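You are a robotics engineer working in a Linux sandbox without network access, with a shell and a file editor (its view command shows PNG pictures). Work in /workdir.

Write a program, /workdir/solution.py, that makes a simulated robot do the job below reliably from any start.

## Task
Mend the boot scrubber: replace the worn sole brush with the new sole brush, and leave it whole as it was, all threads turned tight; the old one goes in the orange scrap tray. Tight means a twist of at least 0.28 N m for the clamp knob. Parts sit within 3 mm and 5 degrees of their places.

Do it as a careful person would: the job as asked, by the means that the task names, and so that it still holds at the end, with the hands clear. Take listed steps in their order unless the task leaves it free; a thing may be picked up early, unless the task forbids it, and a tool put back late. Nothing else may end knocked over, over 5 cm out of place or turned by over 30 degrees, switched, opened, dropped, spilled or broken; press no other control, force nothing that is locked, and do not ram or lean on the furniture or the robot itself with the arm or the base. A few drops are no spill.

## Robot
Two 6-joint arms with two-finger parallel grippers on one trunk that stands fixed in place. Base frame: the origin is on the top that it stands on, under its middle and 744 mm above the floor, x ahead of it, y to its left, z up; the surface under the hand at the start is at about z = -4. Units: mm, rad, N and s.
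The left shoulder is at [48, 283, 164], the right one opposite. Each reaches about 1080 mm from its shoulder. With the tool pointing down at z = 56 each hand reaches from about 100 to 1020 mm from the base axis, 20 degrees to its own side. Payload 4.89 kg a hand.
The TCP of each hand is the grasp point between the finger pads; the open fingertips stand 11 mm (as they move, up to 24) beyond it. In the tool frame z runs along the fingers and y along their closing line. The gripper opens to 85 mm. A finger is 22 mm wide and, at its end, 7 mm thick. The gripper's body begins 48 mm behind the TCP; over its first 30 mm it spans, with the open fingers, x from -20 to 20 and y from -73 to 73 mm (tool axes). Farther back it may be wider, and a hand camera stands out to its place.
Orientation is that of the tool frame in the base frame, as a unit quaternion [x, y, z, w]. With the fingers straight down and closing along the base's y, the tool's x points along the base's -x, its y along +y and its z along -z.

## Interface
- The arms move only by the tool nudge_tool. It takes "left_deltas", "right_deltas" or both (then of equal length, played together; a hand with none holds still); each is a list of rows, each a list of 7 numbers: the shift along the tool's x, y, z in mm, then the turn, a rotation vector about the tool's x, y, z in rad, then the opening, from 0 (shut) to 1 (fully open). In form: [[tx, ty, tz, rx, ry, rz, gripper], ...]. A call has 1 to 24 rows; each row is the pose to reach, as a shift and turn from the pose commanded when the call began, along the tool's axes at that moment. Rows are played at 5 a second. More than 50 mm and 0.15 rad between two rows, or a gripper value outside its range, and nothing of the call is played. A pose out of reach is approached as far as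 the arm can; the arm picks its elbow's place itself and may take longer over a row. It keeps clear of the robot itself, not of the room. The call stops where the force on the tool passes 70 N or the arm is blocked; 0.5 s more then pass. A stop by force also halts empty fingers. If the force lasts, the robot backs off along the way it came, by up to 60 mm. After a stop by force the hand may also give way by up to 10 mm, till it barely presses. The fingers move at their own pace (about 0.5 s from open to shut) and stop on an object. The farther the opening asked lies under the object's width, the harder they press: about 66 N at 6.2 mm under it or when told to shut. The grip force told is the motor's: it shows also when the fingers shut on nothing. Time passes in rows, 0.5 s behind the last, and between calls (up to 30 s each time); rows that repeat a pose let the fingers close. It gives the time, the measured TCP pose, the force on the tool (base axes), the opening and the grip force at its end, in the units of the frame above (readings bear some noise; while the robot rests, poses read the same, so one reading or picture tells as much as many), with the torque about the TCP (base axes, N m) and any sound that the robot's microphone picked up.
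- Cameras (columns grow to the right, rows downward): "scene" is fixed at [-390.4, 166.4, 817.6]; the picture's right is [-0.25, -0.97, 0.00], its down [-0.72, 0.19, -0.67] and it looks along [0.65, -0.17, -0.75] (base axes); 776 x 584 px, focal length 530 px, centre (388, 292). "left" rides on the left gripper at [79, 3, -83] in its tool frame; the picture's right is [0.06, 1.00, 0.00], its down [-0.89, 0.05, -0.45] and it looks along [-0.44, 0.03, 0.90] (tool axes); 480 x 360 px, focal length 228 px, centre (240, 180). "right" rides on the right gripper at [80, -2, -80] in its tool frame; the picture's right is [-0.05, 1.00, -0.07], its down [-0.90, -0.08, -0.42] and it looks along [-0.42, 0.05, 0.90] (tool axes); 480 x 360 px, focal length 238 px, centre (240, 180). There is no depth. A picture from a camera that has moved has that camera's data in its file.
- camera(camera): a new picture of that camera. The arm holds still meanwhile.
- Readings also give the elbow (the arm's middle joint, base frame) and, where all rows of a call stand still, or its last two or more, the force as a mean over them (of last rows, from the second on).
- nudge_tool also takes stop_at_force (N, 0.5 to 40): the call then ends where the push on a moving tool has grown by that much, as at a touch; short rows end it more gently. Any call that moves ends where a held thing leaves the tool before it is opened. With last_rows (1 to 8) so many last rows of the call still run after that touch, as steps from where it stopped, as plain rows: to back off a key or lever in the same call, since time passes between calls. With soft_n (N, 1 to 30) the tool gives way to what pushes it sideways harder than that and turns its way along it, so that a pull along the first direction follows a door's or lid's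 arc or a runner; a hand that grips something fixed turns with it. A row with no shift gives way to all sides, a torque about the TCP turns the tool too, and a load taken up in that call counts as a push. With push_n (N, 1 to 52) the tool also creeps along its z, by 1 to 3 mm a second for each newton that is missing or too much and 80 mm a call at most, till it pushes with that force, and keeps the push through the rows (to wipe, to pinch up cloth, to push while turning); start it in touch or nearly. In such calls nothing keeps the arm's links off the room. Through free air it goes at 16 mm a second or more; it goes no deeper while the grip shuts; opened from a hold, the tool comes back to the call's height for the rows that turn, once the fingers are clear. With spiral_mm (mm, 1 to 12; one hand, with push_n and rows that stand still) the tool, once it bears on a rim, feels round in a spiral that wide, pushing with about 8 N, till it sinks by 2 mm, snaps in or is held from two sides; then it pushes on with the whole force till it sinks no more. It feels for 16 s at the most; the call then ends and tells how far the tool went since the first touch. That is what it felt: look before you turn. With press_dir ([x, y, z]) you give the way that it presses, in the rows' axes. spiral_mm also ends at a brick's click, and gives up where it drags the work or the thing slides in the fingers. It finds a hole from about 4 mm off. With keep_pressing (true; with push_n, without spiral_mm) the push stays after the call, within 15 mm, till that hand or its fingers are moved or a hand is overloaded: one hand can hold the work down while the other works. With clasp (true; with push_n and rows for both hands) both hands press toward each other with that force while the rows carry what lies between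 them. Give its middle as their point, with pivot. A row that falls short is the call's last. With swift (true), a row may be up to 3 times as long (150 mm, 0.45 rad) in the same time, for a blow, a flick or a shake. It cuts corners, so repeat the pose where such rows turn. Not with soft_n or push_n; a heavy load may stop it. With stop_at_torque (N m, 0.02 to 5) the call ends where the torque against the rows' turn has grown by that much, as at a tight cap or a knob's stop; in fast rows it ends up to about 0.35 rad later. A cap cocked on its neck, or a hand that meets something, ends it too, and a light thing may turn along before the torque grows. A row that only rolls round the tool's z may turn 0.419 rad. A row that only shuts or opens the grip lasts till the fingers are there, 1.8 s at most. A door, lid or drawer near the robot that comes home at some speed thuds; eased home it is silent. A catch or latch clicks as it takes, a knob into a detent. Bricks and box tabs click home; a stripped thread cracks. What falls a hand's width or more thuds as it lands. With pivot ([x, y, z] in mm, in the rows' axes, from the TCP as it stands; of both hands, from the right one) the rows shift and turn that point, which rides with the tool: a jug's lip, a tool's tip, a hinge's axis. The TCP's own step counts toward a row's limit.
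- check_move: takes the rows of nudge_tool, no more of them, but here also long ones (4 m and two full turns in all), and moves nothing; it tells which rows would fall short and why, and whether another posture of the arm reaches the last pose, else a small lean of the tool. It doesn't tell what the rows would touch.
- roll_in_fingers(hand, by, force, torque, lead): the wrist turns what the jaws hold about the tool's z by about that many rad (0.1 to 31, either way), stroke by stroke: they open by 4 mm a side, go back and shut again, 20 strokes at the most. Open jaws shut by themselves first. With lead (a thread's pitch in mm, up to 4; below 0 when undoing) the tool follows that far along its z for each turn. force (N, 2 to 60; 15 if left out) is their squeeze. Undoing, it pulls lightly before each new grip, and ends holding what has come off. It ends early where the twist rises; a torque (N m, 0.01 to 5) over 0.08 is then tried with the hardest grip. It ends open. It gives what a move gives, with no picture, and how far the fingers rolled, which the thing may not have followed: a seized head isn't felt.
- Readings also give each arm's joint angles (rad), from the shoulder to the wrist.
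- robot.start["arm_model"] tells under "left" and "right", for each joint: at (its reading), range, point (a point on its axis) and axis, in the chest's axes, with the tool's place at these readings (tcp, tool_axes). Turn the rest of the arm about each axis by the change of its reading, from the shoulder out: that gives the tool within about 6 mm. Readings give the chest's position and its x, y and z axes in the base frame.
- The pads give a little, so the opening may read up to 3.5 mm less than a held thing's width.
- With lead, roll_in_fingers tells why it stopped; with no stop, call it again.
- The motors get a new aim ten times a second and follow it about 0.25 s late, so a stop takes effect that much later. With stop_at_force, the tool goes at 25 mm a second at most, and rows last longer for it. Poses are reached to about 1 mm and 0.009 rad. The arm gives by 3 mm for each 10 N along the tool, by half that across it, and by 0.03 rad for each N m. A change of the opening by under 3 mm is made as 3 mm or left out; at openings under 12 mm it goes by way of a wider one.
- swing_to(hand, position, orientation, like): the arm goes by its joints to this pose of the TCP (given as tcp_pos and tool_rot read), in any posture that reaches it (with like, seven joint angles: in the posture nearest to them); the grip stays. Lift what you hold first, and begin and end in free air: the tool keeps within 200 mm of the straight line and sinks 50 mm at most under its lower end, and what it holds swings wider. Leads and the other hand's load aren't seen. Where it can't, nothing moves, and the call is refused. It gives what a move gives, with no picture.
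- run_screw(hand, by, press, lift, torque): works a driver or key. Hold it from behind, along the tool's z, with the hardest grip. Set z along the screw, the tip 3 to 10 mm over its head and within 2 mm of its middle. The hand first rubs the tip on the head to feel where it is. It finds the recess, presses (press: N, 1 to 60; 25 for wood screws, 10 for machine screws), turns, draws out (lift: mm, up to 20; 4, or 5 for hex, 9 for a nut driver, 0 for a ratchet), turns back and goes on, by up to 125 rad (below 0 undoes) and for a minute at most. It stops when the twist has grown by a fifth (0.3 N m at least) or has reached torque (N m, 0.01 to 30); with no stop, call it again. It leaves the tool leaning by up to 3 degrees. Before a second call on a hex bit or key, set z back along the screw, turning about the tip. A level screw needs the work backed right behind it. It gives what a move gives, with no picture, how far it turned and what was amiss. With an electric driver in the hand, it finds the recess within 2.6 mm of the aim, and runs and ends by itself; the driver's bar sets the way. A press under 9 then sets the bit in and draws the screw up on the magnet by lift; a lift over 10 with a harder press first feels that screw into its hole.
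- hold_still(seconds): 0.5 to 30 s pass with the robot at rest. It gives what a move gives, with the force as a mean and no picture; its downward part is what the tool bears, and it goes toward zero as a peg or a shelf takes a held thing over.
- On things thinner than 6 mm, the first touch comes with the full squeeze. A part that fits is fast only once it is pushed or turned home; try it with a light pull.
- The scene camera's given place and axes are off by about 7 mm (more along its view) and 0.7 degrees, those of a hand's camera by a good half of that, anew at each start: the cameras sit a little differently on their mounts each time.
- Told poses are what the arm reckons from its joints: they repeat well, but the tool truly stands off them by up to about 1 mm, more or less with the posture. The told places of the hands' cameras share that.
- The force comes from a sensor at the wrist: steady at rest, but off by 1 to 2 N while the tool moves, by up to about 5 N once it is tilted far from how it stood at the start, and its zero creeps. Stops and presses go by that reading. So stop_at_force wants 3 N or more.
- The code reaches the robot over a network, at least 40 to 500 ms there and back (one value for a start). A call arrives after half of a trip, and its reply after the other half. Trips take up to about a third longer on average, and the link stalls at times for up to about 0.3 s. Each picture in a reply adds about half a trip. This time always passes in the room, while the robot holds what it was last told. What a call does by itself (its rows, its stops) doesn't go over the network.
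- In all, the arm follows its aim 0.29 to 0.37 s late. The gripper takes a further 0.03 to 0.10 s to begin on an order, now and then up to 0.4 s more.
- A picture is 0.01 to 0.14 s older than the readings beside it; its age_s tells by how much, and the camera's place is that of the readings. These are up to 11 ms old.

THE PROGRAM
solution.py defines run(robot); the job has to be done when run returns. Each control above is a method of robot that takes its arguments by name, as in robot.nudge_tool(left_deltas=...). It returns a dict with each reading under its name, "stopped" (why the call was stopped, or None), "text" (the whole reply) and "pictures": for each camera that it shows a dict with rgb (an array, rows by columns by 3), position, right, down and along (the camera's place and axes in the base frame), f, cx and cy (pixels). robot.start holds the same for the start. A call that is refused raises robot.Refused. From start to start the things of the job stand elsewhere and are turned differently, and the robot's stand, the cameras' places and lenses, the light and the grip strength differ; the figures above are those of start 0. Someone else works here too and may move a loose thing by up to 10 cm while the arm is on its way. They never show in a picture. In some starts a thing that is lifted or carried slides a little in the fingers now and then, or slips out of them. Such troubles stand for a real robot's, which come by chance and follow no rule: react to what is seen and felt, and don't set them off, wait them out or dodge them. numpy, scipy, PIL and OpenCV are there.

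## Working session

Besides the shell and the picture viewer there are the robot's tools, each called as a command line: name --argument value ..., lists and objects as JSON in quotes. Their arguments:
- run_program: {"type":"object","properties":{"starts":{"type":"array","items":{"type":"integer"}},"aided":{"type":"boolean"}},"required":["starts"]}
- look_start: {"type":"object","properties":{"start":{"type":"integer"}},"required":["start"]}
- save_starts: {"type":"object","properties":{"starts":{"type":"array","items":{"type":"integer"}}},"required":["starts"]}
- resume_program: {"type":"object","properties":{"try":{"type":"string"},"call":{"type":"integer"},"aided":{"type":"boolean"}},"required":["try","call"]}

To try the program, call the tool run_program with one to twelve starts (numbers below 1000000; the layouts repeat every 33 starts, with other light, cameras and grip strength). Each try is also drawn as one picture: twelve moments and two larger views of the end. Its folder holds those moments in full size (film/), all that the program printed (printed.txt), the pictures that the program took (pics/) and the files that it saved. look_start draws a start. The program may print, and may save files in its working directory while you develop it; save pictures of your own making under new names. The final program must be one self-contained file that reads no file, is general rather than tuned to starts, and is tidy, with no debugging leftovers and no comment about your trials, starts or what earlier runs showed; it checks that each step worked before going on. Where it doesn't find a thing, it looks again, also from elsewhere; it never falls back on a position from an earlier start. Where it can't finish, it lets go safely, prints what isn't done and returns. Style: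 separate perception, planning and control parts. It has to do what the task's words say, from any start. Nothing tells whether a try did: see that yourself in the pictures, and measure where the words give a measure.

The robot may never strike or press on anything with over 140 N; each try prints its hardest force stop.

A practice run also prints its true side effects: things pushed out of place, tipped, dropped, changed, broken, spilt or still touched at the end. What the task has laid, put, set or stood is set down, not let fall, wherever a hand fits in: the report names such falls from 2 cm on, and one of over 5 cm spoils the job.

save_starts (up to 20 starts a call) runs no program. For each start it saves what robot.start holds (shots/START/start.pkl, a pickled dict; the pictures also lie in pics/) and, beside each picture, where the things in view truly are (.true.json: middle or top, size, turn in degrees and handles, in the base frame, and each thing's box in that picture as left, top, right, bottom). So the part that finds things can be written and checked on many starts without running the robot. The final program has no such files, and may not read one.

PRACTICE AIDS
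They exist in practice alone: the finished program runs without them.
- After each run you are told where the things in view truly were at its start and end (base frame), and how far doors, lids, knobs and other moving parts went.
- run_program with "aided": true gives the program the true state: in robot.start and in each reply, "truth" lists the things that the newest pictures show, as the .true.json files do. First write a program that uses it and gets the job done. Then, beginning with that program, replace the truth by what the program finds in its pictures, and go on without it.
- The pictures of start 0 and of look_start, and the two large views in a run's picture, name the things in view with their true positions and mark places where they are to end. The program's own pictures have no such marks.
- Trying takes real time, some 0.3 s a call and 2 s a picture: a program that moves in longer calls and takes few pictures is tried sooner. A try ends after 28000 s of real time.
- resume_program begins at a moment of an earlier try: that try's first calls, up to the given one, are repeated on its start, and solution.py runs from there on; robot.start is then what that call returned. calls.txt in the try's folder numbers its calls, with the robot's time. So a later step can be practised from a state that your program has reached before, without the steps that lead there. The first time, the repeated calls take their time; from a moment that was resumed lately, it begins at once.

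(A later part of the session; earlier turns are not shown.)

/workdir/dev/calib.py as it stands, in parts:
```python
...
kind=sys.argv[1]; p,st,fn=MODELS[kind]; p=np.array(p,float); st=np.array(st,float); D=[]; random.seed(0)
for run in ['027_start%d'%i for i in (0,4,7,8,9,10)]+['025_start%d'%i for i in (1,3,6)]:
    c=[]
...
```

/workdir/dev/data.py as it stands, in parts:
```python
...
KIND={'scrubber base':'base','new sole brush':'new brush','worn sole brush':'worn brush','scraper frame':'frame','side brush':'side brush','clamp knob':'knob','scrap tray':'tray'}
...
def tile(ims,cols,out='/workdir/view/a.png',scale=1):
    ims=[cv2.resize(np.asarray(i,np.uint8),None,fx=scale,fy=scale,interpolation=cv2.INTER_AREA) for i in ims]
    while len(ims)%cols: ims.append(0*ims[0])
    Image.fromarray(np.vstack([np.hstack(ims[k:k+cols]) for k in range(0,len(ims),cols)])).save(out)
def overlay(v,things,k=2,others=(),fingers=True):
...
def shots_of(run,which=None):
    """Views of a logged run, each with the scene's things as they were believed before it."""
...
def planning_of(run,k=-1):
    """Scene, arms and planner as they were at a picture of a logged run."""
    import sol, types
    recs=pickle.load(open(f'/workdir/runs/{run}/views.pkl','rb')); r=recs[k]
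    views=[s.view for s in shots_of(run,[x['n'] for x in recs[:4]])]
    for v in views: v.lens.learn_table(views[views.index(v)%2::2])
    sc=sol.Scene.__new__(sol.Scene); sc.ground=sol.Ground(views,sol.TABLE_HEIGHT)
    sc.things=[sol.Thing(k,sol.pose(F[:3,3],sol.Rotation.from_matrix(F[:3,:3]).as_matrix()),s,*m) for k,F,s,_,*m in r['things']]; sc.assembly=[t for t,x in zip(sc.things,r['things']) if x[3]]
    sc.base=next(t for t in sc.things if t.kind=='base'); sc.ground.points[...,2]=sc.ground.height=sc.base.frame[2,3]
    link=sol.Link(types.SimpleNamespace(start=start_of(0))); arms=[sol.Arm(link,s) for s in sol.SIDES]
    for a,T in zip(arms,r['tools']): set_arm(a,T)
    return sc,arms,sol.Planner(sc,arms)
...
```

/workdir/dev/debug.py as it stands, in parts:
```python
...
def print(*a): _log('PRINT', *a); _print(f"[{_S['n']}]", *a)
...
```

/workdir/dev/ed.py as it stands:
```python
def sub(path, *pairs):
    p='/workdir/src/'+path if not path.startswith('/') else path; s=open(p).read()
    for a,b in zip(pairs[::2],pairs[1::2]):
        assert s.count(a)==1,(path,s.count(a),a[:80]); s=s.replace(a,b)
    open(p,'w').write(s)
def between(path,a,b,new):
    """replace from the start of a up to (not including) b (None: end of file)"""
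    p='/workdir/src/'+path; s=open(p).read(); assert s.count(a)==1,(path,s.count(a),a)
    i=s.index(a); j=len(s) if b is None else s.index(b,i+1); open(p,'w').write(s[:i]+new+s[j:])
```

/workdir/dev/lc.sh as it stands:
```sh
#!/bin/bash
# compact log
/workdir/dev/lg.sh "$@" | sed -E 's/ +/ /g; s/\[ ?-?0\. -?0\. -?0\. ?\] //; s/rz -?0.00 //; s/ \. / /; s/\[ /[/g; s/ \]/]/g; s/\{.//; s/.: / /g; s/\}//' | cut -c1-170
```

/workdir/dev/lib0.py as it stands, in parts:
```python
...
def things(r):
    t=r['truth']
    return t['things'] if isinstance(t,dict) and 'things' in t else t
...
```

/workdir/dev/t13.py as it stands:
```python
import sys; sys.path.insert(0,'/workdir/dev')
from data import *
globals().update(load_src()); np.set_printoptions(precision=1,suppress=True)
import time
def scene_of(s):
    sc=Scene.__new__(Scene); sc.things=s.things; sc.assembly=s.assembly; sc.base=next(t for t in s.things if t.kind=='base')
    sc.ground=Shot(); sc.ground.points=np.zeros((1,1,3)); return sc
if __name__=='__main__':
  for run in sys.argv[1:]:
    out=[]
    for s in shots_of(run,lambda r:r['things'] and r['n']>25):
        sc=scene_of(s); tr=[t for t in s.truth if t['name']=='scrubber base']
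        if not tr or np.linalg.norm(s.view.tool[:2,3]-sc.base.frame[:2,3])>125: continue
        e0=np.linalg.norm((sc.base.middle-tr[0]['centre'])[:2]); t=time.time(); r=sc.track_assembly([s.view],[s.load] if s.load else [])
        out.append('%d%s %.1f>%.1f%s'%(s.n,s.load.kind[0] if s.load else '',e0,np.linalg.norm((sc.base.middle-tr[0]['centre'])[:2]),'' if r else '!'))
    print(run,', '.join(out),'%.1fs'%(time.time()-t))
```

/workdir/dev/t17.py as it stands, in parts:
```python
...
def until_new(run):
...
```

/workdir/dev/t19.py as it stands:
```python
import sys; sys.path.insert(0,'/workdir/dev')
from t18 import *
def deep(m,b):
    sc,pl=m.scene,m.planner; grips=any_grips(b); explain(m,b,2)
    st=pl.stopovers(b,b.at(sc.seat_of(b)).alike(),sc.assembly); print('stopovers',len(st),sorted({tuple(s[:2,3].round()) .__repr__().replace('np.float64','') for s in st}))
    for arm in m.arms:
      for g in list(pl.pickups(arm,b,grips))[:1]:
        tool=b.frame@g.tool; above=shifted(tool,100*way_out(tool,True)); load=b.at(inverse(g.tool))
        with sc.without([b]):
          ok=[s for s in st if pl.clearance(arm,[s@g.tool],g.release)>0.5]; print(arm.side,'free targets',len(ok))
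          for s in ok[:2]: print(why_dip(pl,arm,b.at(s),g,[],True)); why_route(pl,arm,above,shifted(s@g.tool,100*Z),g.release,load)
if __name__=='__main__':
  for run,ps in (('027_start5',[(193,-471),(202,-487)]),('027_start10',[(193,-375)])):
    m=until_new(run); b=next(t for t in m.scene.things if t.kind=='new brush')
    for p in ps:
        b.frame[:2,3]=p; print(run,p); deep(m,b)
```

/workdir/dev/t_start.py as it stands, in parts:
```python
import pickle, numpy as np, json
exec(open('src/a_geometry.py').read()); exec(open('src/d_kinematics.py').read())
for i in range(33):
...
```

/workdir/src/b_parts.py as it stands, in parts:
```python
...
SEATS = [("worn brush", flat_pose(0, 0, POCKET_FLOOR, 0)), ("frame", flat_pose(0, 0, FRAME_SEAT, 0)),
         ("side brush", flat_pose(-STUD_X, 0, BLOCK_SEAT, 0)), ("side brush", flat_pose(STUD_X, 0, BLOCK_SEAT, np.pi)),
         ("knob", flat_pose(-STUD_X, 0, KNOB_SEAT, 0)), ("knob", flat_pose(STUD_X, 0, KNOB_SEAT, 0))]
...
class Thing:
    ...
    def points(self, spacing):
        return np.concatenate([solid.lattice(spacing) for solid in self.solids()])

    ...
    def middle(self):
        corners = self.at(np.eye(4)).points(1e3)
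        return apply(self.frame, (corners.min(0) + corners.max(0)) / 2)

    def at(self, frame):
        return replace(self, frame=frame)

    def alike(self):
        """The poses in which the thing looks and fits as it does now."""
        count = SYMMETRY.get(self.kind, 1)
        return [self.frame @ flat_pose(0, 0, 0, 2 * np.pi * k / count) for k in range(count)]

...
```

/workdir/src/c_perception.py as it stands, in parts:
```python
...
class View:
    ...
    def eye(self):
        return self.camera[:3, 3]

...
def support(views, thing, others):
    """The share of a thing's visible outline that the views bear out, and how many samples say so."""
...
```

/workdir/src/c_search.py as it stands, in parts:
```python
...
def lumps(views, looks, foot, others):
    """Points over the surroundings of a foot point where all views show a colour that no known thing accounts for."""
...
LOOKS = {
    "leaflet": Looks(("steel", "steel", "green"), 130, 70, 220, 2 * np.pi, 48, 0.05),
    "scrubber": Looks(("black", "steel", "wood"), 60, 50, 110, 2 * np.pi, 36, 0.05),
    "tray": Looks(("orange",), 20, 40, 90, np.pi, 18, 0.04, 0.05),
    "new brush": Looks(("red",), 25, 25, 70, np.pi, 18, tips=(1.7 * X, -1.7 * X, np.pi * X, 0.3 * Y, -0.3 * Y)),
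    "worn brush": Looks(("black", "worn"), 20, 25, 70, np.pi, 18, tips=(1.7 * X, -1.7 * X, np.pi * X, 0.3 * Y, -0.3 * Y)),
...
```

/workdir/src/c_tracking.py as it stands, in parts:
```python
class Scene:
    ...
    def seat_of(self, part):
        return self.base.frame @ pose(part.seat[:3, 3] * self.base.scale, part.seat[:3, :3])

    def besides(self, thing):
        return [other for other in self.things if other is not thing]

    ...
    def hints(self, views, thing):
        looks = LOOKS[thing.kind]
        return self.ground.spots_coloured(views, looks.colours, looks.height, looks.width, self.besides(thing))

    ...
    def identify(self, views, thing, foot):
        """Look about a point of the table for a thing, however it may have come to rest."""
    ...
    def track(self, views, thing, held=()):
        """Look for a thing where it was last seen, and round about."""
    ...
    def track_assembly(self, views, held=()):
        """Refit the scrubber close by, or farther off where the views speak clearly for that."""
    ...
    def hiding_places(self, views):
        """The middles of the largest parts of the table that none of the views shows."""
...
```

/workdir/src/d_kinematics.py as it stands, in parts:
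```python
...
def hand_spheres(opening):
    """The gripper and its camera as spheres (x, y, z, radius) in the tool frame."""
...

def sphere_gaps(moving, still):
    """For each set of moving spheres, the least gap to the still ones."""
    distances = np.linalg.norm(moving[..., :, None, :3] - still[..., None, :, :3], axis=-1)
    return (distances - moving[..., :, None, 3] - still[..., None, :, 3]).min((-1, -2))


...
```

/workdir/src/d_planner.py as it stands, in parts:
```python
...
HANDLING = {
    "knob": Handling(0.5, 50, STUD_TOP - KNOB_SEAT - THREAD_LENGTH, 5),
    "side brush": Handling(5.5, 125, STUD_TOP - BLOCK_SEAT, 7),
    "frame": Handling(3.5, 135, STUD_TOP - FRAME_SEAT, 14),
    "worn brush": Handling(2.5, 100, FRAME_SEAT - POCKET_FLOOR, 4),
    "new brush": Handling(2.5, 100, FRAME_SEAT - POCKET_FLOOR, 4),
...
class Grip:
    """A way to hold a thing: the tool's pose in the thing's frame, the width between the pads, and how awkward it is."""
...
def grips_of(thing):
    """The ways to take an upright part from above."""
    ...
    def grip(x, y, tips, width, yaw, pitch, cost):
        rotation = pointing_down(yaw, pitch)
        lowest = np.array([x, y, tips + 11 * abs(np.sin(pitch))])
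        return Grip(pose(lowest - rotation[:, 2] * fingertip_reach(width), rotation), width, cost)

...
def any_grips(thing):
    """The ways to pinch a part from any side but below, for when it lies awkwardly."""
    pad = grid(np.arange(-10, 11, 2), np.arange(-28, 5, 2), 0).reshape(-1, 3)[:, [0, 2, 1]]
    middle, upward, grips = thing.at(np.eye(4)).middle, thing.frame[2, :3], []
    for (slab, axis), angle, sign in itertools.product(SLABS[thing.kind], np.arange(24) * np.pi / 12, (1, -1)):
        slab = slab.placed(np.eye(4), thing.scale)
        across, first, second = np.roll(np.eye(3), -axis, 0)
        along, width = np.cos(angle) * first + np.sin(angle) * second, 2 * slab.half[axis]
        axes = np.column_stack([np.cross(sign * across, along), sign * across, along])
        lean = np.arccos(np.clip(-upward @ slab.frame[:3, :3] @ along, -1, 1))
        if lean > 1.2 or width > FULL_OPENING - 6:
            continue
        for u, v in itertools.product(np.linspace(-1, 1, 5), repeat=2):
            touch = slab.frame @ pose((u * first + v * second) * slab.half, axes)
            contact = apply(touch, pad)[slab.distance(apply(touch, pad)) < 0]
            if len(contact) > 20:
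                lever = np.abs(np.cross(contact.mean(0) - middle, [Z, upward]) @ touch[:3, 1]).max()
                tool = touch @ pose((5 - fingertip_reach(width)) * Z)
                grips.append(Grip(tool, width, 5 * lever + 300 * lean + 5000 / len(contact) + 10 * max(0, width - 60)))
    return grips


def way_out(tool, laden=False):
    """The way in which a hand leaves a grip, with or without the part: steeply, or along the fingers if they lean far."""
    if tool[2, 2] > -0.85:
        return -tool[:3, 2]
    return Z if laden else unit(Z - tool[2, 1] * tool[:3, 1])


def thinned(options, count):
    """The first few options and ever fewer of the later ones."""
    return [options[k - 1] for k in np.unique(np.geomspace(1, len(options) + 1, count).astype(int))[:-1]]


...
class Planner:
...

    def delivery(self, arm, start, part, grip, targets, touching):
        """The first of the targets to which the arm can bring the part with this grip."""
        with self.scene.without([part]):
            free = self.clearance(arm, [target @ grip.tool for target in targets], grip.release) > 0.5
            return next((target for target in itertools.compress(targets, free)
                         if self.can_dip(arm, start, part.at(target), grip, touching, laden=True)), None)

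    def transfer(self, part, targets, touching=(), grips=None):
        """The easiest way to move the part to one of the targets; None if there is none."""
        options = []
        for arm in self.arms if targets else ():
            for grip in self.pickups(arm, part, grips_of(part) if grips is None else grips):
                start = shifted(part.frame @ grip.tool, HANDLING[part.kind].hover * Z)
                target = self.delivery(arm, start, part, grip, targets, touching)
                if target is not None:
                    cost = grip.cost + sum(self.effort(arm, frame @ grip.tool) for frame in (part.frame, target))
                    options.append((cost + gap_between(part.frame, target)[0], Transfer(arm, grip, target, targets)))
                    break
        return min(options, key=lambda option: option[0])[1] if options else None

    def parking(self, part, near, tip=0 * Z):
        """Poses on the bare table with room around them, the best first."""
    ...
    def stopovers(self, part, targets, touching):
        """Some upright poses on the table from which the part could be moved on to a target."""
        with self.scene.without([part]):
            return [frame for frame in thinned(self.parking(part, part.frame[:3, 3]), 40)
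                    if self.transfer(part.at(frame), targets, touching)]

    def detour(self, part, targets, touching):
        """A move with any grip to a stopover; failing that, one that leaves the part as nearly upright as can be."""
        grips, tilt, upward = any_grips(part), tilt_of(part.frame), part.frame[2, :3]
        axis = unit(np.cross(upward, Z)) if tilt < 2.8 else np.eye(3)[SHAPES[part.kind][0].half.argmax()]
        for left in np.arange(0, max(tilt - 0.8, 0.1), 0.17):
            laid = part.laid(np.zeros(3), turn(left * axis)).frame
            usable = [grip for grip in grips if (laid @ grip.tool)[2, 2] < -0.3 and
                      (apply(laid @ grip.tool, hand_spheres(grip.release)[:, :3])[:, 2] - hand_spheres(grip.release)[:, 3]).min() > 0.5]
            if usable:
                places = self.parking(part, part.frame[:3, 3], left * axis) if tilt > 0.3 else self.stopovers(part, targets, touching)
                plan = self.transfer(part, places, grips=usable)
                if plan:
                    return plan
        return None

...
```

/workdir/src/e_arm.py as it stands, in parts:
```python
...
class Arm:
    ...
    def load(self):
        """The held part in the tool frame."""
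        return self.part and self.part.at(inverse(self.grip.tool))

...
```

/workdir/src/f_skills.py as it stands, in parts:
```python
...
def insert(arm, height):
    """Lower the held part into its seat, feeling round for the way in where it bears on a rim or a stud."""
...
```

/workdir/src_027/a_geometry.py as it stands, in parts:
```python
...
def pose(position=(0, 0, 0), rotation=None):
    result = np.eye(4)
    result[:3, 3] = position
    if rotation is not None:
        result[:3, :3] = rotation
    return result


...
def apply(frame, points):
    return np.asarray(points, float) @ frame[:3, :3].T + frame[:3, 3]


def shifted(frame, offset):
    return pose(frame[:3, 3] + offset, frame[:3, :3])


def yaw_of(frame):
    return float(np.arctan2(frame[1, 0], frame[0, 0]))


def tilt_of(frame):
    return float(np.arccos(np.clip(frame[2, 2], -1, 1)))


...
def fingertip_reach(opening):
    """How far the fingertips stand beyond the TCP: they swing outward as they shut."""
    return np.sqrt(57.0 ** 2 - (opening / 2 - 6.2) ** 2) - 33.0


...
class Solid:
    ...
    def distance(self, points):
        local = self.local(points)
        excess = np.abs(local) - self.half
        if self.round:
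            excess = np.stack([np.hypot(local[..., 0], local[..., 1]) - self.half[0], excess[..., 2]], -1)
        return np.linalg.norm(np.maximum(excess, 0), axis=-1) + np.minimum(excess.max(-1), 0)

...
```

```bash
cd /workdir && cat > /tmp/e.py <<'EOF'
import sys; sys.path.insert(0,'/workdir/dev')
from ed import *
sub('d_planner.py','''            touch = slab.frame @ pose((u * first + v * second) * slab.half, axes)
            contact = apply(touch, pad)[slab.distance(apply(touch, pad)) < 0]
            if len(contact) > 20:
                lever = np.abs(np.cross(contact.mean(0) - middle, [Z, upward]) @ touch[:3, 1]).max()
                tool = touch @ pose((5 - fingertip_reach(width)) * Z)
                grips.append(Grip(tool, width, 5 * lever + 300 * lean + 5000 / len(contact) + 10 * max(0, width - 60)))
    return grips
''','''            tool = slab.frame @ pose((u * first + v * second) * slab.half + (5 - fingertip_reach(width)) * along, axes)
            tool = shifted(tool, max(0, foot + 2 - lowest_point(thing.frame @ tool, width)) * upward)
            contact = apply(tool, pad + fingertip_reach(width) * Z)
            contact = contact[slab.distance(contact) < 0]
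            if len(contact) > 14:
                lever = np.abs(np.cross(contact.mean(0) - middle, [Z, upward]) @ tool[:3, 1]).max()
                cost = 5 * lever + 300 * lean + 5000 / len(contact) + 10 * max(0, width - 60)
                grips[tuple(tool.round(1).flat)] = Grip(tool, width, cost)
    return list(grips.values())
''','np.arange(-28, 5, 2)','np.arange(-33, 0, 2)',
'''    middle, upward, grips = thing.at(np.eye(4)).middle, thing.frame[2, :3], []
''','''    middle, upward, foot, grips = thing.at(np.eye(4)).middle, thing.frame[2, :3], thing.points(1e3)[:, 2].min(), {}
''',
'''            usable = [grip for grip in grips if (laid @ grip.tool)[2, 2] < -0.3 and
                      (apply(laid @ grip.tool, hand_spheres(grip.release)[:, :3])[:, 2] - hand_spheres(grip.release)[:, 3]).min() > 0.5]
''','''            usable = [grip for grip in grips if (laid @ grip.tool)[2, 2] < -0.3 and lowest_point(laid @ grip.tool, grip.width) > 0.5]
''',
'''            return [frame for frame in thinned(self.parking(part, part.frame[:3, 3]), 40)
                    if self.transfer(part.at(frame), targets, touching)]
''','''            return [frame for frame in self.parking(part, part.frame[:3, 3]) if self.transfer(part.at(frame), targets, touching)]
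''')
sub('d_kinematics.py','''def sphere_gaps(''','''def lowest_point(tool, opening):
    spheres = hand_spheres(opening)
    return (apply(tool, spheres[:, :3])[:, 2] - spheres[:, 3]).min()


def sphere_gaps(''')
EOF
python3 /tmp/e.py; cat > dev/t20.py <<'EOF'
import sys; sys.path.insert(0,'/workdir/dev')
from t19 import *
for run,ps in (('027_start5',[(193,-471),(202,-487),(181,-426),(192,-441),(195,-489),(199,-486)]),('027_start10',[(193,-375),(183,-388)]),('025_start6',[(181,-359)]))[int(sys.argv[1]):int(sys.argv[2])]:
    m=until_new(run); sc,pl=m.scene,m.planner; b=next(t for t in m.scene.things if t.kind=='new brush')
    for p in ps:
        b.frame[:2,3]=p; t=time.time(); r=pl.detour(b,b.at(sc.seat_of(b)).alike(),sc.assembly); print(run,p,r and (r.arm.side,r.grip.tool[:3,3],r.grip.cost.round(),r.target[:3,3]),'%.0fs'%(time.time()-t),flush=True)
EOF
(timeout 560 python3 dev/t20.py 0 1 > /tmp/a.txt 2>&1 & timeout 560 python3 dev/t20.py 1 3 > /tmp/b.txt 2>&1; wait); cat /tmp/a.txt /tmp/b.txt
```

```text
027_start5 (193, -471) ('left', array([74.,  0., 24.]), np.float64(610.0), array([ 250., -550.,   -5.])) 31s
027_start5 (202, -487) ('left', array([74.,  0., 24.]), np.float64(610.0), array([ 250., -550.,   -5.])) 54s
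027_start5 (181, -426) ('left', array([74.,  0., 24.]), np.float64(610.0), array([ 250., -550.,   -5.])) 29s
027_start5 (192, -441) ('left', array([74.,  0., 24.]), np.float64(610.0), array([ 250., -550.,   -5.])) 29s
027_start5 (195, -489) ('left', array([78.,  0., 24.]), np.float64(777.0), array([ 250., -550.,   -5.])) 58s
027_start5 (199, -486) ('left', array([74.,  0., 24.]), np.float64(610.0), array([ 250., -550.,   -5.])) 61s
027_start10 (193, -375) ('left', array([66.,  0., 23.]), np.float64(467.0), array([625., 250.,  -8.])) 45s
027_start10 (183, -388) None 55s
025_start6 (181, -359) None 23s
```

```bash
cd /workdir && cat > /tmp/x.py <<'EOF'
import sys; sys.path.insert(0,'/workdir/dev')
from t19 import *
for run,ps in (('027_start10',[(183,-388)]),('025_start6',[(181,-359)])):
    m=until_new(run); b=next(t for t in m.scene.things if t.kind=='new brush')
    for p in ps:
        b.frame[:2,3]=p; print(run,p); deep(m,b)
EOF
cat > dev/t21.py <<'EOF'
"""Detours for tipped parts."""
import sys; sys.path.insert(0,'/workdir/dev')
from t19 import *
rng=np.random.default_rng(1)
for run in sys.argv[1:]:
    m=until_new(run); sc,pl=m.scene,m.planner
    for kind in ('side brush','knob','new brush'):
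        b=next(t for t in sc.things if t.kind==kind); F=b.frame
        for tip in LOOKS[kind].tips[:6 if kind=='side brush' else 3]:
            b.frame=F; c=pl.parking(b,sc.base.middle,tip); b.frame=c[rng.integers(20)]
            t=time.time(); tg=b.at(shifted(sc.seat_of(b),7*Z*(kind=='knob'))).alike(); d=pl.transfer(b,tg,sc.assembly); r=d or pl.detour(b,tg,sc.assembly)
            print(run,kind,np.round(tip,1).tolist(),b.middle,'direct'*bool(d),r and (r.arm.side,r.grip.tool[:3,3],np.round(r.grip.tool[:3,2],1).tolist(),'w%.0f c%.0f left %.0f'%(r.grip.width,r.grip.cost,np.degrees(tilt_of(r.target)))),'%.0fs'%(time.time()-t),flush=True)
        b.frame=F
EOF
(timeout 560 python3 /tmp/x.py > /tmp/a.txt 2>&1 & timeout 560 python3 dev/t21.py 027_start2 023_start22 > /tmp/b.txt 2>&1; wait); cut -c1-250 /tmp/a.txt; cat /tmp/b.txt
```

```text
027_start10 (183, -388)
left 3 pickups 3
     [66.  0. 29.] z[0.0, 0.0, -1.0] x[1.0, 0.0, 0.0] full 3@0 {'mast0': 3.0} empty 6@0 {} rests 4 route True
     [66.  0. 26.] z[0.0, 0.0, -1.0] x[1.0, 0.0, 0.0] full 3@0 {'mast0': 3.0} empty 6@0 {} rests 4 route True
right 2 pickups 2
     [47.  0. 21.] z[-0.9, 0.0, -0.5] x[-0.5, 0.0, 0.9] full 3@0 {'table': 2.7, 'mast0': 3.0} empty 4@0 {} rests 18 route True
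     [47.  0. 20.] z[-0.9, 0.0, -0.5] x[-0.5, 0.0, 0.9] full 2@0 {'table': 2.0, 'mast0': 3.0} empty 3@0 {} rests 18 route True
stopovers 95 ['((0.0), (200.0))', '((100.0), (225.0))', '((175.0), (-600.0))', '((200.0), (-625.0))', '((200.0), (-650.0))', '((225.0), (-600.0))', '((225.0), (-625.0))', '((225.0), (-650.0))', '((250.0), (-525.0))', '((250.0), (-550.0))', '((250.0),
left free targets 6
[66.  0. 23.] z[0.0, 0.0, -1.0] x[1.0, 0.0, 0.0] full -inf@1 {'reach': -99.0, 'table': 2.0} empty -inf@1 {'reach': -99.0} rests 5 route False
     h 112 [ 217. -445.  115.] [ 267. -468.  115.] 12 {'reach': -99.0, 'rival': -49.0}
     h 212 [ 217. -445.  170.] [ 267. -468.  212.] 1 {'reach': -99.0, 'rival': -51.8}
     h 422 [ 217. -445.  159.] [ 267. -468.  422.] 5 {'reach': -99.0, 'rival': -46.7}
[66.  0. 23.] z[0.0, 0.0, -1.0] x[1.0, 0.0, 0.0] full -inf@7 {'reach': -99.0, 'table': 2.0} empty -inf@7 {'reach': -99.0} rests 5 route False
     h 110 [ 217. -445.  115.] [ 250. -459.  115.] 20 {'reach': -99.0, 'rival': -50.6}
     h 210 [ 217. -445.  169.] [ 250. -459.  210.] 1 {'reach': -99.0, 'rival': -54.1}
     h 420 [ 217. -445.  158.] [ 250. -459.  420.] 5 {'reach': -99.0, 'rival': -39.1}
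right free targets 35
[47.  0. 20.] z[-0.9, 0.0, -0.5] x[-0.5, 0.0, 0.9] full 2@0 {'table': 2.0} empty 3@0 {'table': 2.7} rests 18 route False
     h 107 [ 251. -503.   92.] [ 348. -616.  112.] 0 {}
     h 207 [ 251. -503.   91.] [ 348. -616.  207.] 0 {}
     h 417 [ 251. -503.   92.] [ 348. -616.  417.] 0 {}
[47.  0. 20.] z[-0.9, 0.0, -0.5] x[-0.5, 0.0, 0.9] full 2@0 {'table': 2.0} empty 3@0 {'table': 2.7} rests 18 route True
     h 107 [ 251. -503.   92.] [ 252. -616.  112.] 12 {}
     h 207 [ 251. -503.   91.] [ 252. -616.  207.] 15 {'ownload': -15.1}
     h 417 [ 251. -503.   92.] [ 252. -616.  417.] 7 {'ownload': -0.3}
025_start6 (181, -359)
left 8 pickups 0
     [-78.   0.  24.] z[0.5, 0.0, -0.9] x[-0.9, 0.0, -0.5] full 2@0 {'table': 2.3} empty 5@0 {} rests 0 route True
     [-78.   0.  24.] z[0.5, 0.0, -0.9] x[0.9, 0.0, 0.5] full 2@0 {'table': 2.3} empty 5@0 {} rests 0 route True
right 0 pickups 0
     [-48.   0.  20.] z[0.9, 0.0, -0.5] x[0.5, 0.0, 0.9] full -22@8 {'own': -2.6, 'ownload': -6.3, 'table': 2.0, 'mast0': -22.0} empty -22@8 {'own': -5.9, 'ownload': -6.3, 'mast0': -22.0} rests 18 route True
     [-48.   0.  22.] z[0.9, 0.0, -0.5] x[0.5, 0.0, 0.9] full -22@8 {'own': -2.5, 'ownload': -6.3, 'mast0': -21.8} empty -22@8 {'own': -5.8, 'ownload': -6.3, 'mast0': -21.8} rests 18 route True
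stopovers 107 ['((100.0), (225.0))', '((125.0), (-650.0))', '((150.0), (-50.0))', '((175.0), (-625.0))', '((175.0), (-650.0))', '((200.0), (-625.0))', '((225.0), (-625.0))', '((25.0), (-675.0))', '((25.0), (175.0))', '((250.0), (-550.0))', '((250.0),
027_start2 side brush [0.0, 0.7, 0.0] [ 650. -375.   29.] direct ('right', array([ 0.,  0., 85.]), [0.0, 0.0, -1.0], 'w35 c0 left 0') 2s
027_start2 side brush [1.6, 0.0, 0.0] [  75. -200.   56.]  ('left', array([  0., -10.,  79.]), [0.0, -0.9, -0.5], 'w35 c383 left 0') 11s
027_start2 side brush [-1.6, -0.0, -0.0] [  75. -175.   56.]  ('right', array([  0., -15.,  79.]), [0.0, 0.9, -0.5], 'w35 c383 left 0') 1s
027_start2 side brush [0.0, 1.6, 0.0] [  75. -150.   34.]  ('right', array([-19.,   0.,  37.]), [1.0, 0.0, 0.0], 'w75 c212 left 29') 1s
027_start2 side brush [-0.0, -1.6, -0.0] [  75. -175.   34.]  ('right', array([44., -0., 43.]), [-1.0, 0.0, 0.0], 'w30 c30 left 19') 3s
027_start2 side brush [0.0, 3.1, 0.0] [  50. -175.   37.]  ('right', array([ 0., -0.,  3.]), [0.0, 0.0, 1.0], 'w35 c35 left 117') 1s
027_start2 knob [3.1, 0.0, 0.0] [500. 325.  11.]  ('left', array([ 6., 11., -3.]), [-0.3, -0.4, 0.9], 'w36 c494 left 107') 2s
027_start2 knob [1.6, 0.0, 0.0] [475. 350.  16.]  ('left', array([ 0., 12., 24.]), [-0.0, -0.9, -0.5], 'w36 c361 left 0') 1s
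027_start2 knob [0.8, 1.4, 0.0] [ 200. -250.   16.]  ('left', array([-12.,   7.,  19.]), [0.9, -0.5, -0.0], 'w36 c197 left 29') 3s
027_start2 new brush [1.7, 0.0, 0.0] [475. 375.  23.]  ('left', array([ 0., 27., 18.]), [-0.0, -1.0, 0.0], 'w36 c104 left 29') 0s
027_start2 new brush [-1.7, -0.0, -0.0] [ 650. -375.   23.]  ('right', array([ -0., -27.,  18.]), [0.0, 1.0, 0.0], 'w36 c104 left 29') 0s
027_start2 new brush [3.1, 0.0, 0.0] [475. 450.  17.]  ('left', array([  0.,   0., -10.]), [0.0, 0.0, 1.0], 'w49 c76 left 127') 1s
023_start22 side brush [0.0, 0.7, 0.0] [ 300. -475.   29.] direct ('right', array([ 0., -6., 87.]), [-0.0, 0.2, -1.0], 'w36 c100 left 0') 0s
023_start22 side brush [1.6, 0.0, 0.0] [ 275. -500.   56.]  ('right', array([35., 44., 44.]), [-0.0, -1.0, 0.0], 'w30 c120 left 19') 6s
023_start22 side brush [-1.6, -0.0, -0.0] [ 275. -525.   56.]  ('right', array([  0., -15.,  80.]), [0.0, 0.9, -0.5], 'w36 c385 left 0') 1s
023_start22 side brush [0.0, 1.6, 0.0] [ 275. -525.   34.]  ('right', array([-18.,   0.,  38.]), [1.0, 0.0, 0.0], 'w76 c221 left 29') 4s
023_start22 side brush [-0.0, -1.6, -0.0] [ 275. -500.   34.]  ('right', array([45., -0., 44.]), [-1.0, 0.0, 0.0], 'w30 c30 left 19') 1s
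023_start22 side brush [0.0, 3.1, 0.0] [ 300. -475.   37.]  ('right', array([ 0., -0.,  4.]), [0.0, 0.0, 1.0], 'w36 c35 left 117') 1s
023_start22 knob [3.1, 0.0, 0.0] [  50. -150.   11.]  ('right', array([ 0.,  5., -3.]), [-0.0, -0.5, 0.9], 'w37 c385 left 78') 1s
023_start22 knob [1.6, 0.0, 0.0] [  50. -150.   16.]  ('right', array([ 0., 15., 21.]), [-0.0, -0.9, -0.5], 'w37 c361 left 0') 1s
023_start22 knob [0.8, 1.4, 0.0] [  50. -200.   16.]  ('right', array([-21.,   0.,  17.]), [1.0, 0.0, -0.3], 'w37 c434 left 10') 33s
023_start22 new brush [1.7, 0.0, 0.0] [450. 500.  23.]  ('left', array([ 0., 27., 18.]), [-0.0, -1.0, 0.0], 'w37 c104 left 29') 0s
023_start22 new brush [-1.7, -0.0, -0.0] [450. 500.  23.]  ('left', array([ -0., -27.,  18.]), [0.0, 1.0, 0.0], 'w37 c104 left 29') 0s
023_start22 new brush [3.1, 0.0, 0.0] [425. 500.  17.]  ('left', array([ 0.,  0., -9.]), [0.0, 0.0, 1.0], 'w49 c76 left 127') 0s
```

```bash
cd /workdir && python3 - <<'EOF'
import sys; sys.path.insert(0,'/workdir/dev')
from ed import *
sub('d_planner.py','''                start = shifted(part.frame @ grip.tool, HANDLING[part.kind].hover * Z)
''','''                tool = part.frame @ grip.tool
                start = shifted(tool, HANDLING[part.kind].hover * way_out(tool, laden=True))
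''')
EOF
dev/lc.sh 027_start2 236 296 | grep -v journey | cut -c1-150 | head -50
cat > dev/t22.py <<'EOF'
import sys; sys.path.insert(0,'/workdir/dev')
from t13 import *
def test(run,ns,kind,foot,seat):
    sh=shots_of(run,ns); sc=scene_of(sh[-1]); V=[s.view for s in sh]; foot=np.array([*foot,sc.base.frame[2,3]])
    sc.things=[t for t in sc.things if not(t.kind==kind and np.linalg.norm(t.middle[:2]-foot[:2])<100)]
    th=Thing(kind,np.eye(4),sc.base.scale,seat); t=time.time()
    print('lumps',lumps(V,LOOKS[kind],foot,sc.things).tolist())
    r=sc.identify(V,th,foot); print(r,th in sc.assembly,th.middle,np.degrees(yaw_of(th.frame)),np.degrees(tilt_of(th.frame)),support(V,th,sc.besides(th)),'%.1fs'%(time.time()-t))
    print({(tuple(x['centre']),x['yaw'],x.get('tilt')) for s in sh for x in s.truth if KIND.get(x['name'])==kind and 'centre' in x})
    return [overlay(v,[th],1.3,sc.besides(th),False) for v in V]
if __name__=='__main__':
    for r in pickle.load(open('/workdir/runs/027_start2/views.pkl','rb')):
        if 240<r['n']<300: print(r['n'],r['side'],r['tool'][:3,3],[ (x['centre'],x.get('tilt')) for x in r['truth'] if x['name']=='side brush' and 'centre' in x])
EOF
python3 dev/t22.py
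```

```text
[236 539s] r 10 [25.8 345.7 190.8] rz 0.99 g 85 -> [52.6 -190.4 209.2] F [0.4 0.5 0.5] T [-0.07 0.05 0.0] w 85.0 0.1 
[237 539s] look right
[237 539s] track True side brush err [2.7 -0.6 0.9] yaw -0.4 sup 0.94 94
[238 542s] r 4 [0.2 -0.3 105.9] g 48 -> [52.3 -191.3 102.6] F [0.0 0.4 0.6] T [-0.06 0.0 -0.01] w 48.4 0.1 
[239 543s] r 1 [-0.3 0.4 -0.8] g 48 -> [52.8 -190.2 103.8] F [0.0 0.1 0.1] T [-0.03 -0.03 0.0] w 48.4 0.0 
[240 544s] r 1 [0.2 -0.7 0.4] g 48 -> [52.2 -191.1 103.7] F [-0.5 0.5 0.5] T [-0.08 -0.1 -0.02] w 48.4 0.0 
[241 545s] r 4 [0. -0. 19.2] g 48 force 7 -> [52.5 -190.9 84.1] F [-0.2 0.2 0.4] T [-0.01 -0.04 0.0] w 48.4 0.1 
[242 545s] look right
[242 545s] track True side brush err [2.2 -0.8 0.9] yaw -0.3 sup 0.95 139
[243 548s] r 2 g 0 -> [52.4 -191.0 84.2] F [-0.45 -0.15 1.49] T [-0.1 0.02 0.02] w 35.5 89.8 
[244 549s] r 5 [0. -0. -125.] g 0 -> [52.5 -190.7 188.9] F [0.0 0.4 0.2] T [-0.08 -0.04 -0.03] w 0.0 72.9 stopped in row 5 (right hand the held thing
[244 549s] PRINT Trying agai the side brush slipped out of the fingers.
[245 550s] r 2 g 8 -> [52.6 -190.7 188.4] F [-0.12 0.46 0.28] T [-0.11 -0.06 -0.04] w 8.2 0.1 
[246 554s] r 14 [0.1 0.1 -70.] g 8 force 30 -> [52.7 -190.6 258.5] F [0.0 0.2 0.3] T [-0.03 0.0 -0.02] w 8.2 0.1 
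[247 555s] l 1 [-0. 0. 0.1] g 42 -> [354.2 360.5 400.1] F [0.2 0.1 -0.8] T [-0.01 0.03 -0.02] w 43.3 0.1 
[248 557s] r 7 [-19.2 19.6 26.] rz -0.79 g 85 -> [71.7 -170.9 232.9] F [-0.7 0.3 0.4] T [-0.06 -0.11 0.03] w 84.6 0.1 
[249 557s] look right
[249 557s] discover True side brush err [-0.3 -15.5 8.9] yaw -180.0 tilt 0.0/40 sup 0.71 68 0.4s
[249 557s] PLAN side brush ('right' array([0. 0. 84.7]) 'cost 0' 'to' array([272. -114. 27.])) 0.2s
[250 560s] r 7 [-15.5 24.3 21.] rz 0.82 g 85 -> [62.8 -146.1 209.0] F [-0.1 -0.5 0.5] T [0.08 -0.01 0.01] w 84.6 0.1 
[251 560s] look right
[251 560s] track False side brush err [-0.3 -15.5 8.9] yaw -180.0 tilt 0.0/40 sup 0.33 94
[251 560s] PRINT Trying agai the side brush is not where it was.
[252 562s] r 2 g 85 -> [62.5 -146.2 208.9] F [-0.08 0.05 0.44] T [-0.05 -0.01 0.0] w 84.6 0.1 
[253 565s] r 10 [0. 0. -50.] g 85 force 30 -> [62.6 -145.9 258.9] F [0.5 0.6 -0.3] T [-0.08 0.04 -0.03] w 84.6 0.1 
[254 566s] l 1 [-0. 0. 0.1] g 42 -> [354.1 360.5 400.0] F [0.7 0.0 -0.4] T [-0.01 0.1 -0.02] w 43.3 0.1 
[255 568s] r 7 [-18.2 20. 26.1] rz -0.82 g 85 -> [81.2 -126.3 233.2] F [-0.6 0.2 0.0] T [-0.03 -0.11 0.01] w 84.6 0.2 
[256 568s] look right
[256 568s] discover False side brush err [-0.3 -15.5 8.9] yaw -180.0 tilt 0.0/40 sup 0.47 81 0.4s
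[257 570s] r 1 [11.1 -8.2 2.8] g 85 -> [79.5 -140.5 232.3] F [-0.1 0.3 -0.1] T [-0.02 0.0 0.0] w 84.6 0.1 
[258 570s] look right
[258 570s] discover False side brush err [-0.3 -15.5 8.9] yaw -180.0 tilt 0.0/40 sup 0.54 147 0.6s
[259 576s] r 17 [-231.2 -574.5 -46.9] rz 0.77 g 85 -> [652.9 -379.8 232.9] F [-0.1 0.3 -0.3] T [-0.05 0.01 -0.01] w 84.6 0.2 
[260 576s] look right
[260 576s] discover False side brush err [-0.3 -15.5 8.9] yaw -180.0 tilt 0.0/40 sup 0.54 147 1.5s
[261 580s] r 7 [12.8 -209.4 2.6] rz 0.77 g 85 -> [639.5 -589.3 233.3] F [-0.1 -0.5 0.4] T [0.04 -0.01 -0.01] w 84.6 0.0 
[262 580s] look right
[262 580s] discover False side brush err [-0.3 -15.5 8.9] yaw -180.0 tilt 0.0/40 sup 0.54 147 3.0s
[263 586s] r 3 [48.5 -91.9 9.8] g 85 -> [539.9 -618.5 233.5] F [0.1 -0.9 0.2] T [0.13 0.01 -0.02] w 84.6 0.0 
[264 586s] look right
[264 586s] discover False side brush err [-0.3 -15.5 8.9] yaw -180.0 tilt 0.0/40 sup 0.54 147 3.8s
[265 594s] r 14 [341.2 52.3 -101.9] rz -1.76 g 85 -> [353.9 -359.4 401.0] F [0.2 0.4 -0.2] T [-0.06 0.0 -0.01] w 84.6 0.0 
[266 598s] l 15 [78.4 142.2 167.7] rz -1.76 g 85 -> [429.5 504.6 232.5] F [0.1 0.1 -0.5] T [-0.01 0.03 -0.02] w 84.6 0.0 
[267 598s] look left
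[267 598s] discover False side brush err [-0.3 -15.5 8.9] yaw -180.0 tilt 0.0/40 sup 0.54 147 4.2s
[268 609s] l 21 [546.9 246.2 105.7] rz 2.65 g 85 -> [-137.1 283.7 234.2] F [1.0 0.1 -0.2] T [0.0 0.09 0.02] w 84.6 0.0 
[269 610s] l 4 [89.6 -55.8 23.3] rz 0.43 g 85 -> [-158.1 389.5 229.5] F [0.0 0.1 -0.7] T [-0.01 -0.05 -0.01] w 84.6 0.1 
[270 610s] look left
[270 610s] discover False side brush err [-0.3 -15.5 8.9] yaw -180.0 tilt 0.0/40 sup 0.54 147 4.9s
[271 621s] l 18 [368.4 384.5 -96.4] rz -1.37 g 85 -> [354.2 360.7 399.5] F [0.3 -0.1 -0.6] T [0.01 0.03 0.0] w 84.6 0.2 
242 right [  52.5 -190.9   84.1] [([237.0, 62.0, 64.0], 0), ([50.0, -174.0, 36.0], 0)]
249 right [  71.7 -170.9  232.9] [([237.0, 62.0, 64.0], 0), ([62.0, -147.0, 28.0], 40)]
251 right [  62.8 -146.1  209. ] [([237.0, 62.0, 64.0], 0), ([62.0, -147.0, 28.0], 40)]
256 right [  81.2 -126.3  233.2] [([237.0, 62.0, 64.0], 0), ([62.0, -147.0, 28.0], 40)]
258 right [  79.5 -140.5  232.3] [([237.0, 62.0, 64.0], 0), ([62.0, -147.0, 28.0], 40)]
260 right [ 652.9 -379.8  232.9] [([237.0, 62.0, 64.0], 0), ([62.0, -147.0, 28.0], 40)]
262 right [ 639.5 -589.3  233.3] [([237.0, 62.0, 64.0], 0), ([62.0, -147.0, 28.0], 40)]
264 right [ 539.9 -618.5  233.5] [([237.0, 62.0, 64.0], 0), ([62.0, -147.0, 28.0], 40)]
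267 left [429.5 504.6 232.5] [([237.0, 62.0, 64.0], 0), ([62.0, -147.0, 28.0], 40)]
270 left [-158.1  389.5  229.5] [([237.0, 62.0, 64.0], 0), ([62.0, -147.0, 28.0], 40)]
274 right [ 255.3 -532.4  233.7] [([237.0, 62.0, 64.0], 0), ([62.0, -147.0, 28.0], 40)]
276 right [ 431.5 -149.6  232.5] [([237.0, 62.0, 64.0], 0), ([62.0, -147.0, 28.0], 40)]
279 left [353.6 159.5 232. ] [([237.0, 62.0, 64.0], 0), ([62.0, -147.0, 28.0], 40)]
282 left [-133.7  166.2  228.9] [([237.0, 62.0, 64.0], 0), ([62.0, -147.0, 28.0], 40)]
287 right [  81.4 -126.9  233.8] [([237.0, 62.0, 64.0], 0), ([62.0, -147.0, 28.0], 40)]
289 right [  79.7 -141.   233.2] [([237.0, 62.0, 64.0], 0), ([62.0, -147.0, 28.0], 40)]
291 right [ 652.4 -381.3  231.7] [([237.0, 62.0, 64.0], 0), ([62.0, -147.0, 28.0], 40)]
293 right [ 638.6 -589.9  232.1] [([237.0, 62.0, 64.0], 0), ([62.0, -147.0, 28.0], 40)]
295 right [ 538.9 -619.8  232.3] [([237.0, 62.0, 64.0], 0), ([62.0, -147.0, 28.0], 40)]
298 left [429.7 503.7 231.8] [([237.0, 62.0, 64.0], 0), ([62.0, -147.0, 28.0], 40)]
```

```bash
cd /workdir && cat > /tmp/x.py <<'EOF'
import sys; sys.path.insert(0,'/workdir/dev')
from t22 import *
ims=test('027_start2',[249,251,258],'side brush',(52,-174),SEATS[3][1])
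ims+=test('025_start2',[147],'frame',(260,-20),SEATS[1][1])
tile(ims,2)
EOF
python3 /tmp/x.py
```

```text
lumps [[60.0, -158.0, 7.465836641755604]]
True False [  63.  -146.5   27.5] 87.48446150567284 37.73935072178681 (np.float64(0.943900423210314), np.float64(264.6)) 4.4s
{((62.0, -147.0, 28.0), 88.0, 40), ((237.0, 62.0, 64.0), -79.0, 0)}
lumps [[220.0, 36.0, 71.75077180829112], [284.0, -84.0, 71.75077180829112]]
True True [253.9 -18.8  40.4] -79.00742321151725 2.699869328381916e-06 (np.float64(0.9702464438844145), np.float64(228.0)) 10.2s
{((253.0, -19.0, 39.0), -79.0, 0)}
```

View /workdir/view/a.png

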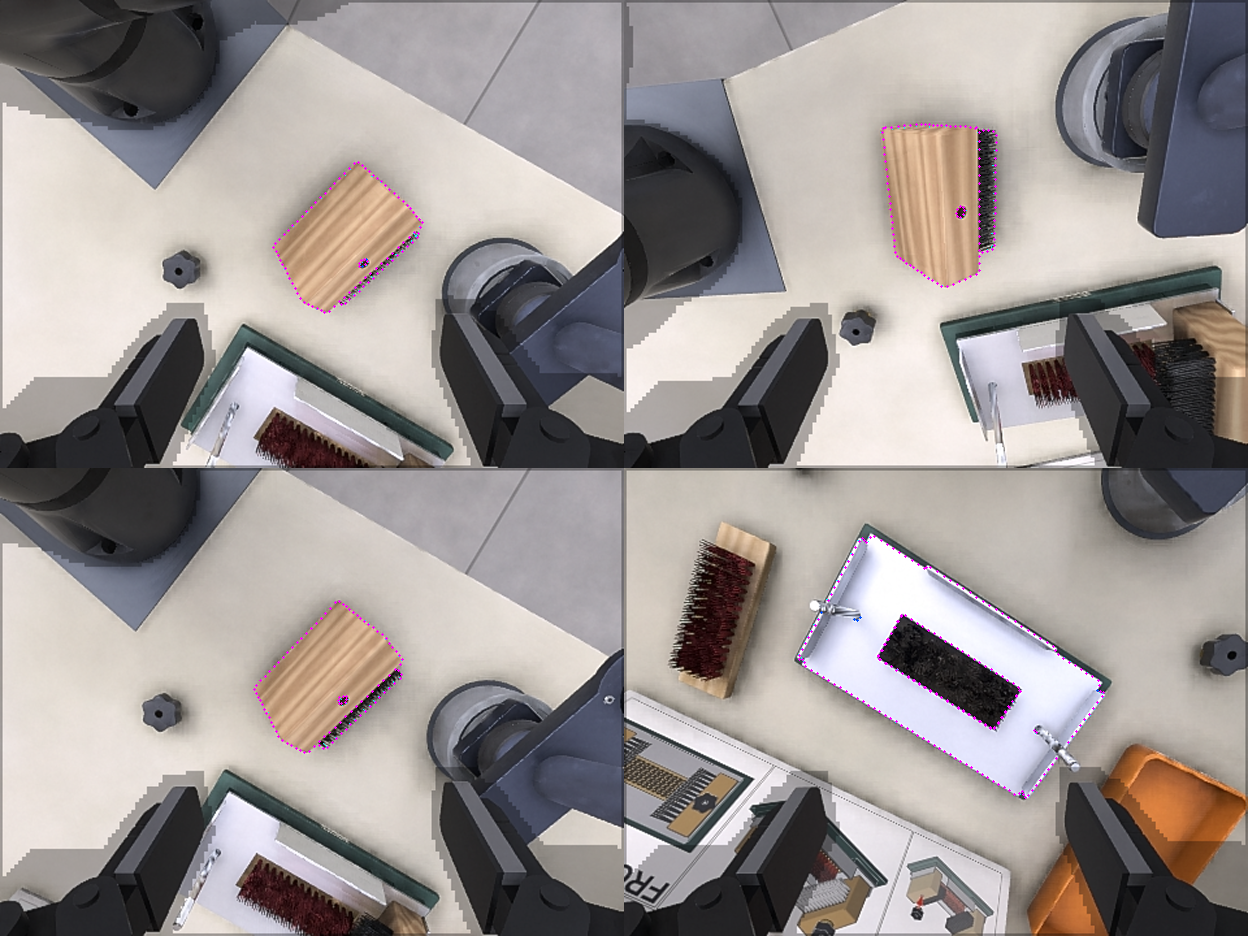

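```bash
cd /workdir && cat > /tmp/x.py <<'EOF'
import sys; sys.path.insert(0,'/workdir/dev')
from t22 import *
for run in ['027_start%d'%i for i in (0,4,7,8,9)]+['025_start%d'%i for i in (1,3,6)]:
    recs=pickle.load(open(f'/workdir/runs/{run}/views.pkl','rb')); out=[]
    ns=[b['n'] for a,b in zip(recs,recs[1:]) if a['load'] and not b['load'] and sum(t[3] for t in b['things'])>sum(t[3] for t in a['things'])]
    for s in shots_of(run,ns):
        sc=scene_of(s); p=sc.things[-1]; sc.track_assembly([s.view]); out.append('%s %.2f/%.0f'%(p.kind[:2],*support([s.view],p,sc.besides(p))))
    ns=[b['n'] for a,b in zip(recs,recs[1:]) if a['load'] and not b['load'] and sum(t[3] for t in b['things'])==sum(t[3] for t in a['things'])]
    out.append('|')
    for s in shots_of(run,ns):
        sc=scene_of(s); p=sc.things[-1]; m=p.middle; r=sc.track([s.view],p); out.append('%s %.2f/%.0f %.0f%s'%(p.kind[:2],*support([s.view],p,sc.besides(p)),np.linalg.norm(p.middle-m),'' if r else '!'))
    print(run,', '.join(out))
sc,arms,pl=planning_of('027_start0'); k=sc.things[-1]
print(sc.hints([],k),len(sc.hiding_places([])))
try: print(pl.delivery(arms[0],arms[0].aim,k,grips_of(k)[0],[],[]))
except Exception as e: print('delivery',repr(e))
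EOF
python3 /tmp/x.py
```

```text
027_start0 ne 0.98/117, fr 1.00/145, si 1.00/57, si 0.99/86, kn 0.95/48, kn 0.86/39, |, kn 0.96/44 0, kn 0.96/47 0, si 0.95/94 1, si 0.92/94 0, fr 0.99/187 0, wo 0.97/52 1
027_start4 ne 0.96/107, fr 0.97/166, si 0.99/71, si 0.98/82, kn 0.92/42, kn 0.82/39, |, kn 0.95/44 3, kn 0.86/36 3, si 0.92/89 1, si 0.93/80 2, fr 0.98/182 1, wo 0.94/64 2
027_start7 ne 0.99/105, fr 0.99/140, si 1.00/79, si 1.00/81, kn 0.81/30, kn 0.95/50, |, kn 0.96/45 1, kn 0.79/37 2, si 0.95/91 2, si 0.94/92 1, fr 0.96/177 2, wo 0.95/81 1
027_start8 ne 0.99/124, fr 1.00/136, si 0.98/89, si 0.98/96, kn 0.93/51, kn 0.77/46, |, kn 0.93/58 3, kn 0.95/47 0, si 0.92/103 0, si 0.83/96 2, fr 0.96/185 1, wo 0.82/82 1, wo 0.94/83 1
027_start9 ne 0.96/107, fr 0.99/174, si 1.00/83, si 0.99/81, kn 0.95/48, kn 0.80/36, |, kn 0.94/49 1, kn 0.83/45 1, si 0.94/89 1, si 0.94/94 3, fr 0.98/248 1, wo 0.95/76 1
025_start1 ne 0.98/109, fr 1.00/142, si 0.98/93, si 0.99/81, kn 0.77/42, kn 0.82/37, kn 0.83/36, |, kn 0.93/46 2, kn 0.97/45 2, si 0.94/89 2, si 0.94/103 1, fr 0.99/213 1, wo 0.95/86 1
025_start3 ne 0.94/127, fr 0.99/152, si 0.98/96, si 1.00/86, kn 0.93/54, kn 0.78/46, |, kn 0.79/51 2, kn 0.89/52 2, si 0.92/103 1, si 0.93/103 1, fr 0.99/234 6, wo 0.95/85 2
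025_start6 ne 0.99/124, fr 0.99/169, si 0.99/87, si 0.99/81, kn 0.80/38, kn 0.81/39, |, kn 0.95/47 2, kn 0.96/46 3, si 0.94/92 1, si 0.94/96 1, fr 0.99/195 0, wo 0.96/75 1
[] 11
None
```

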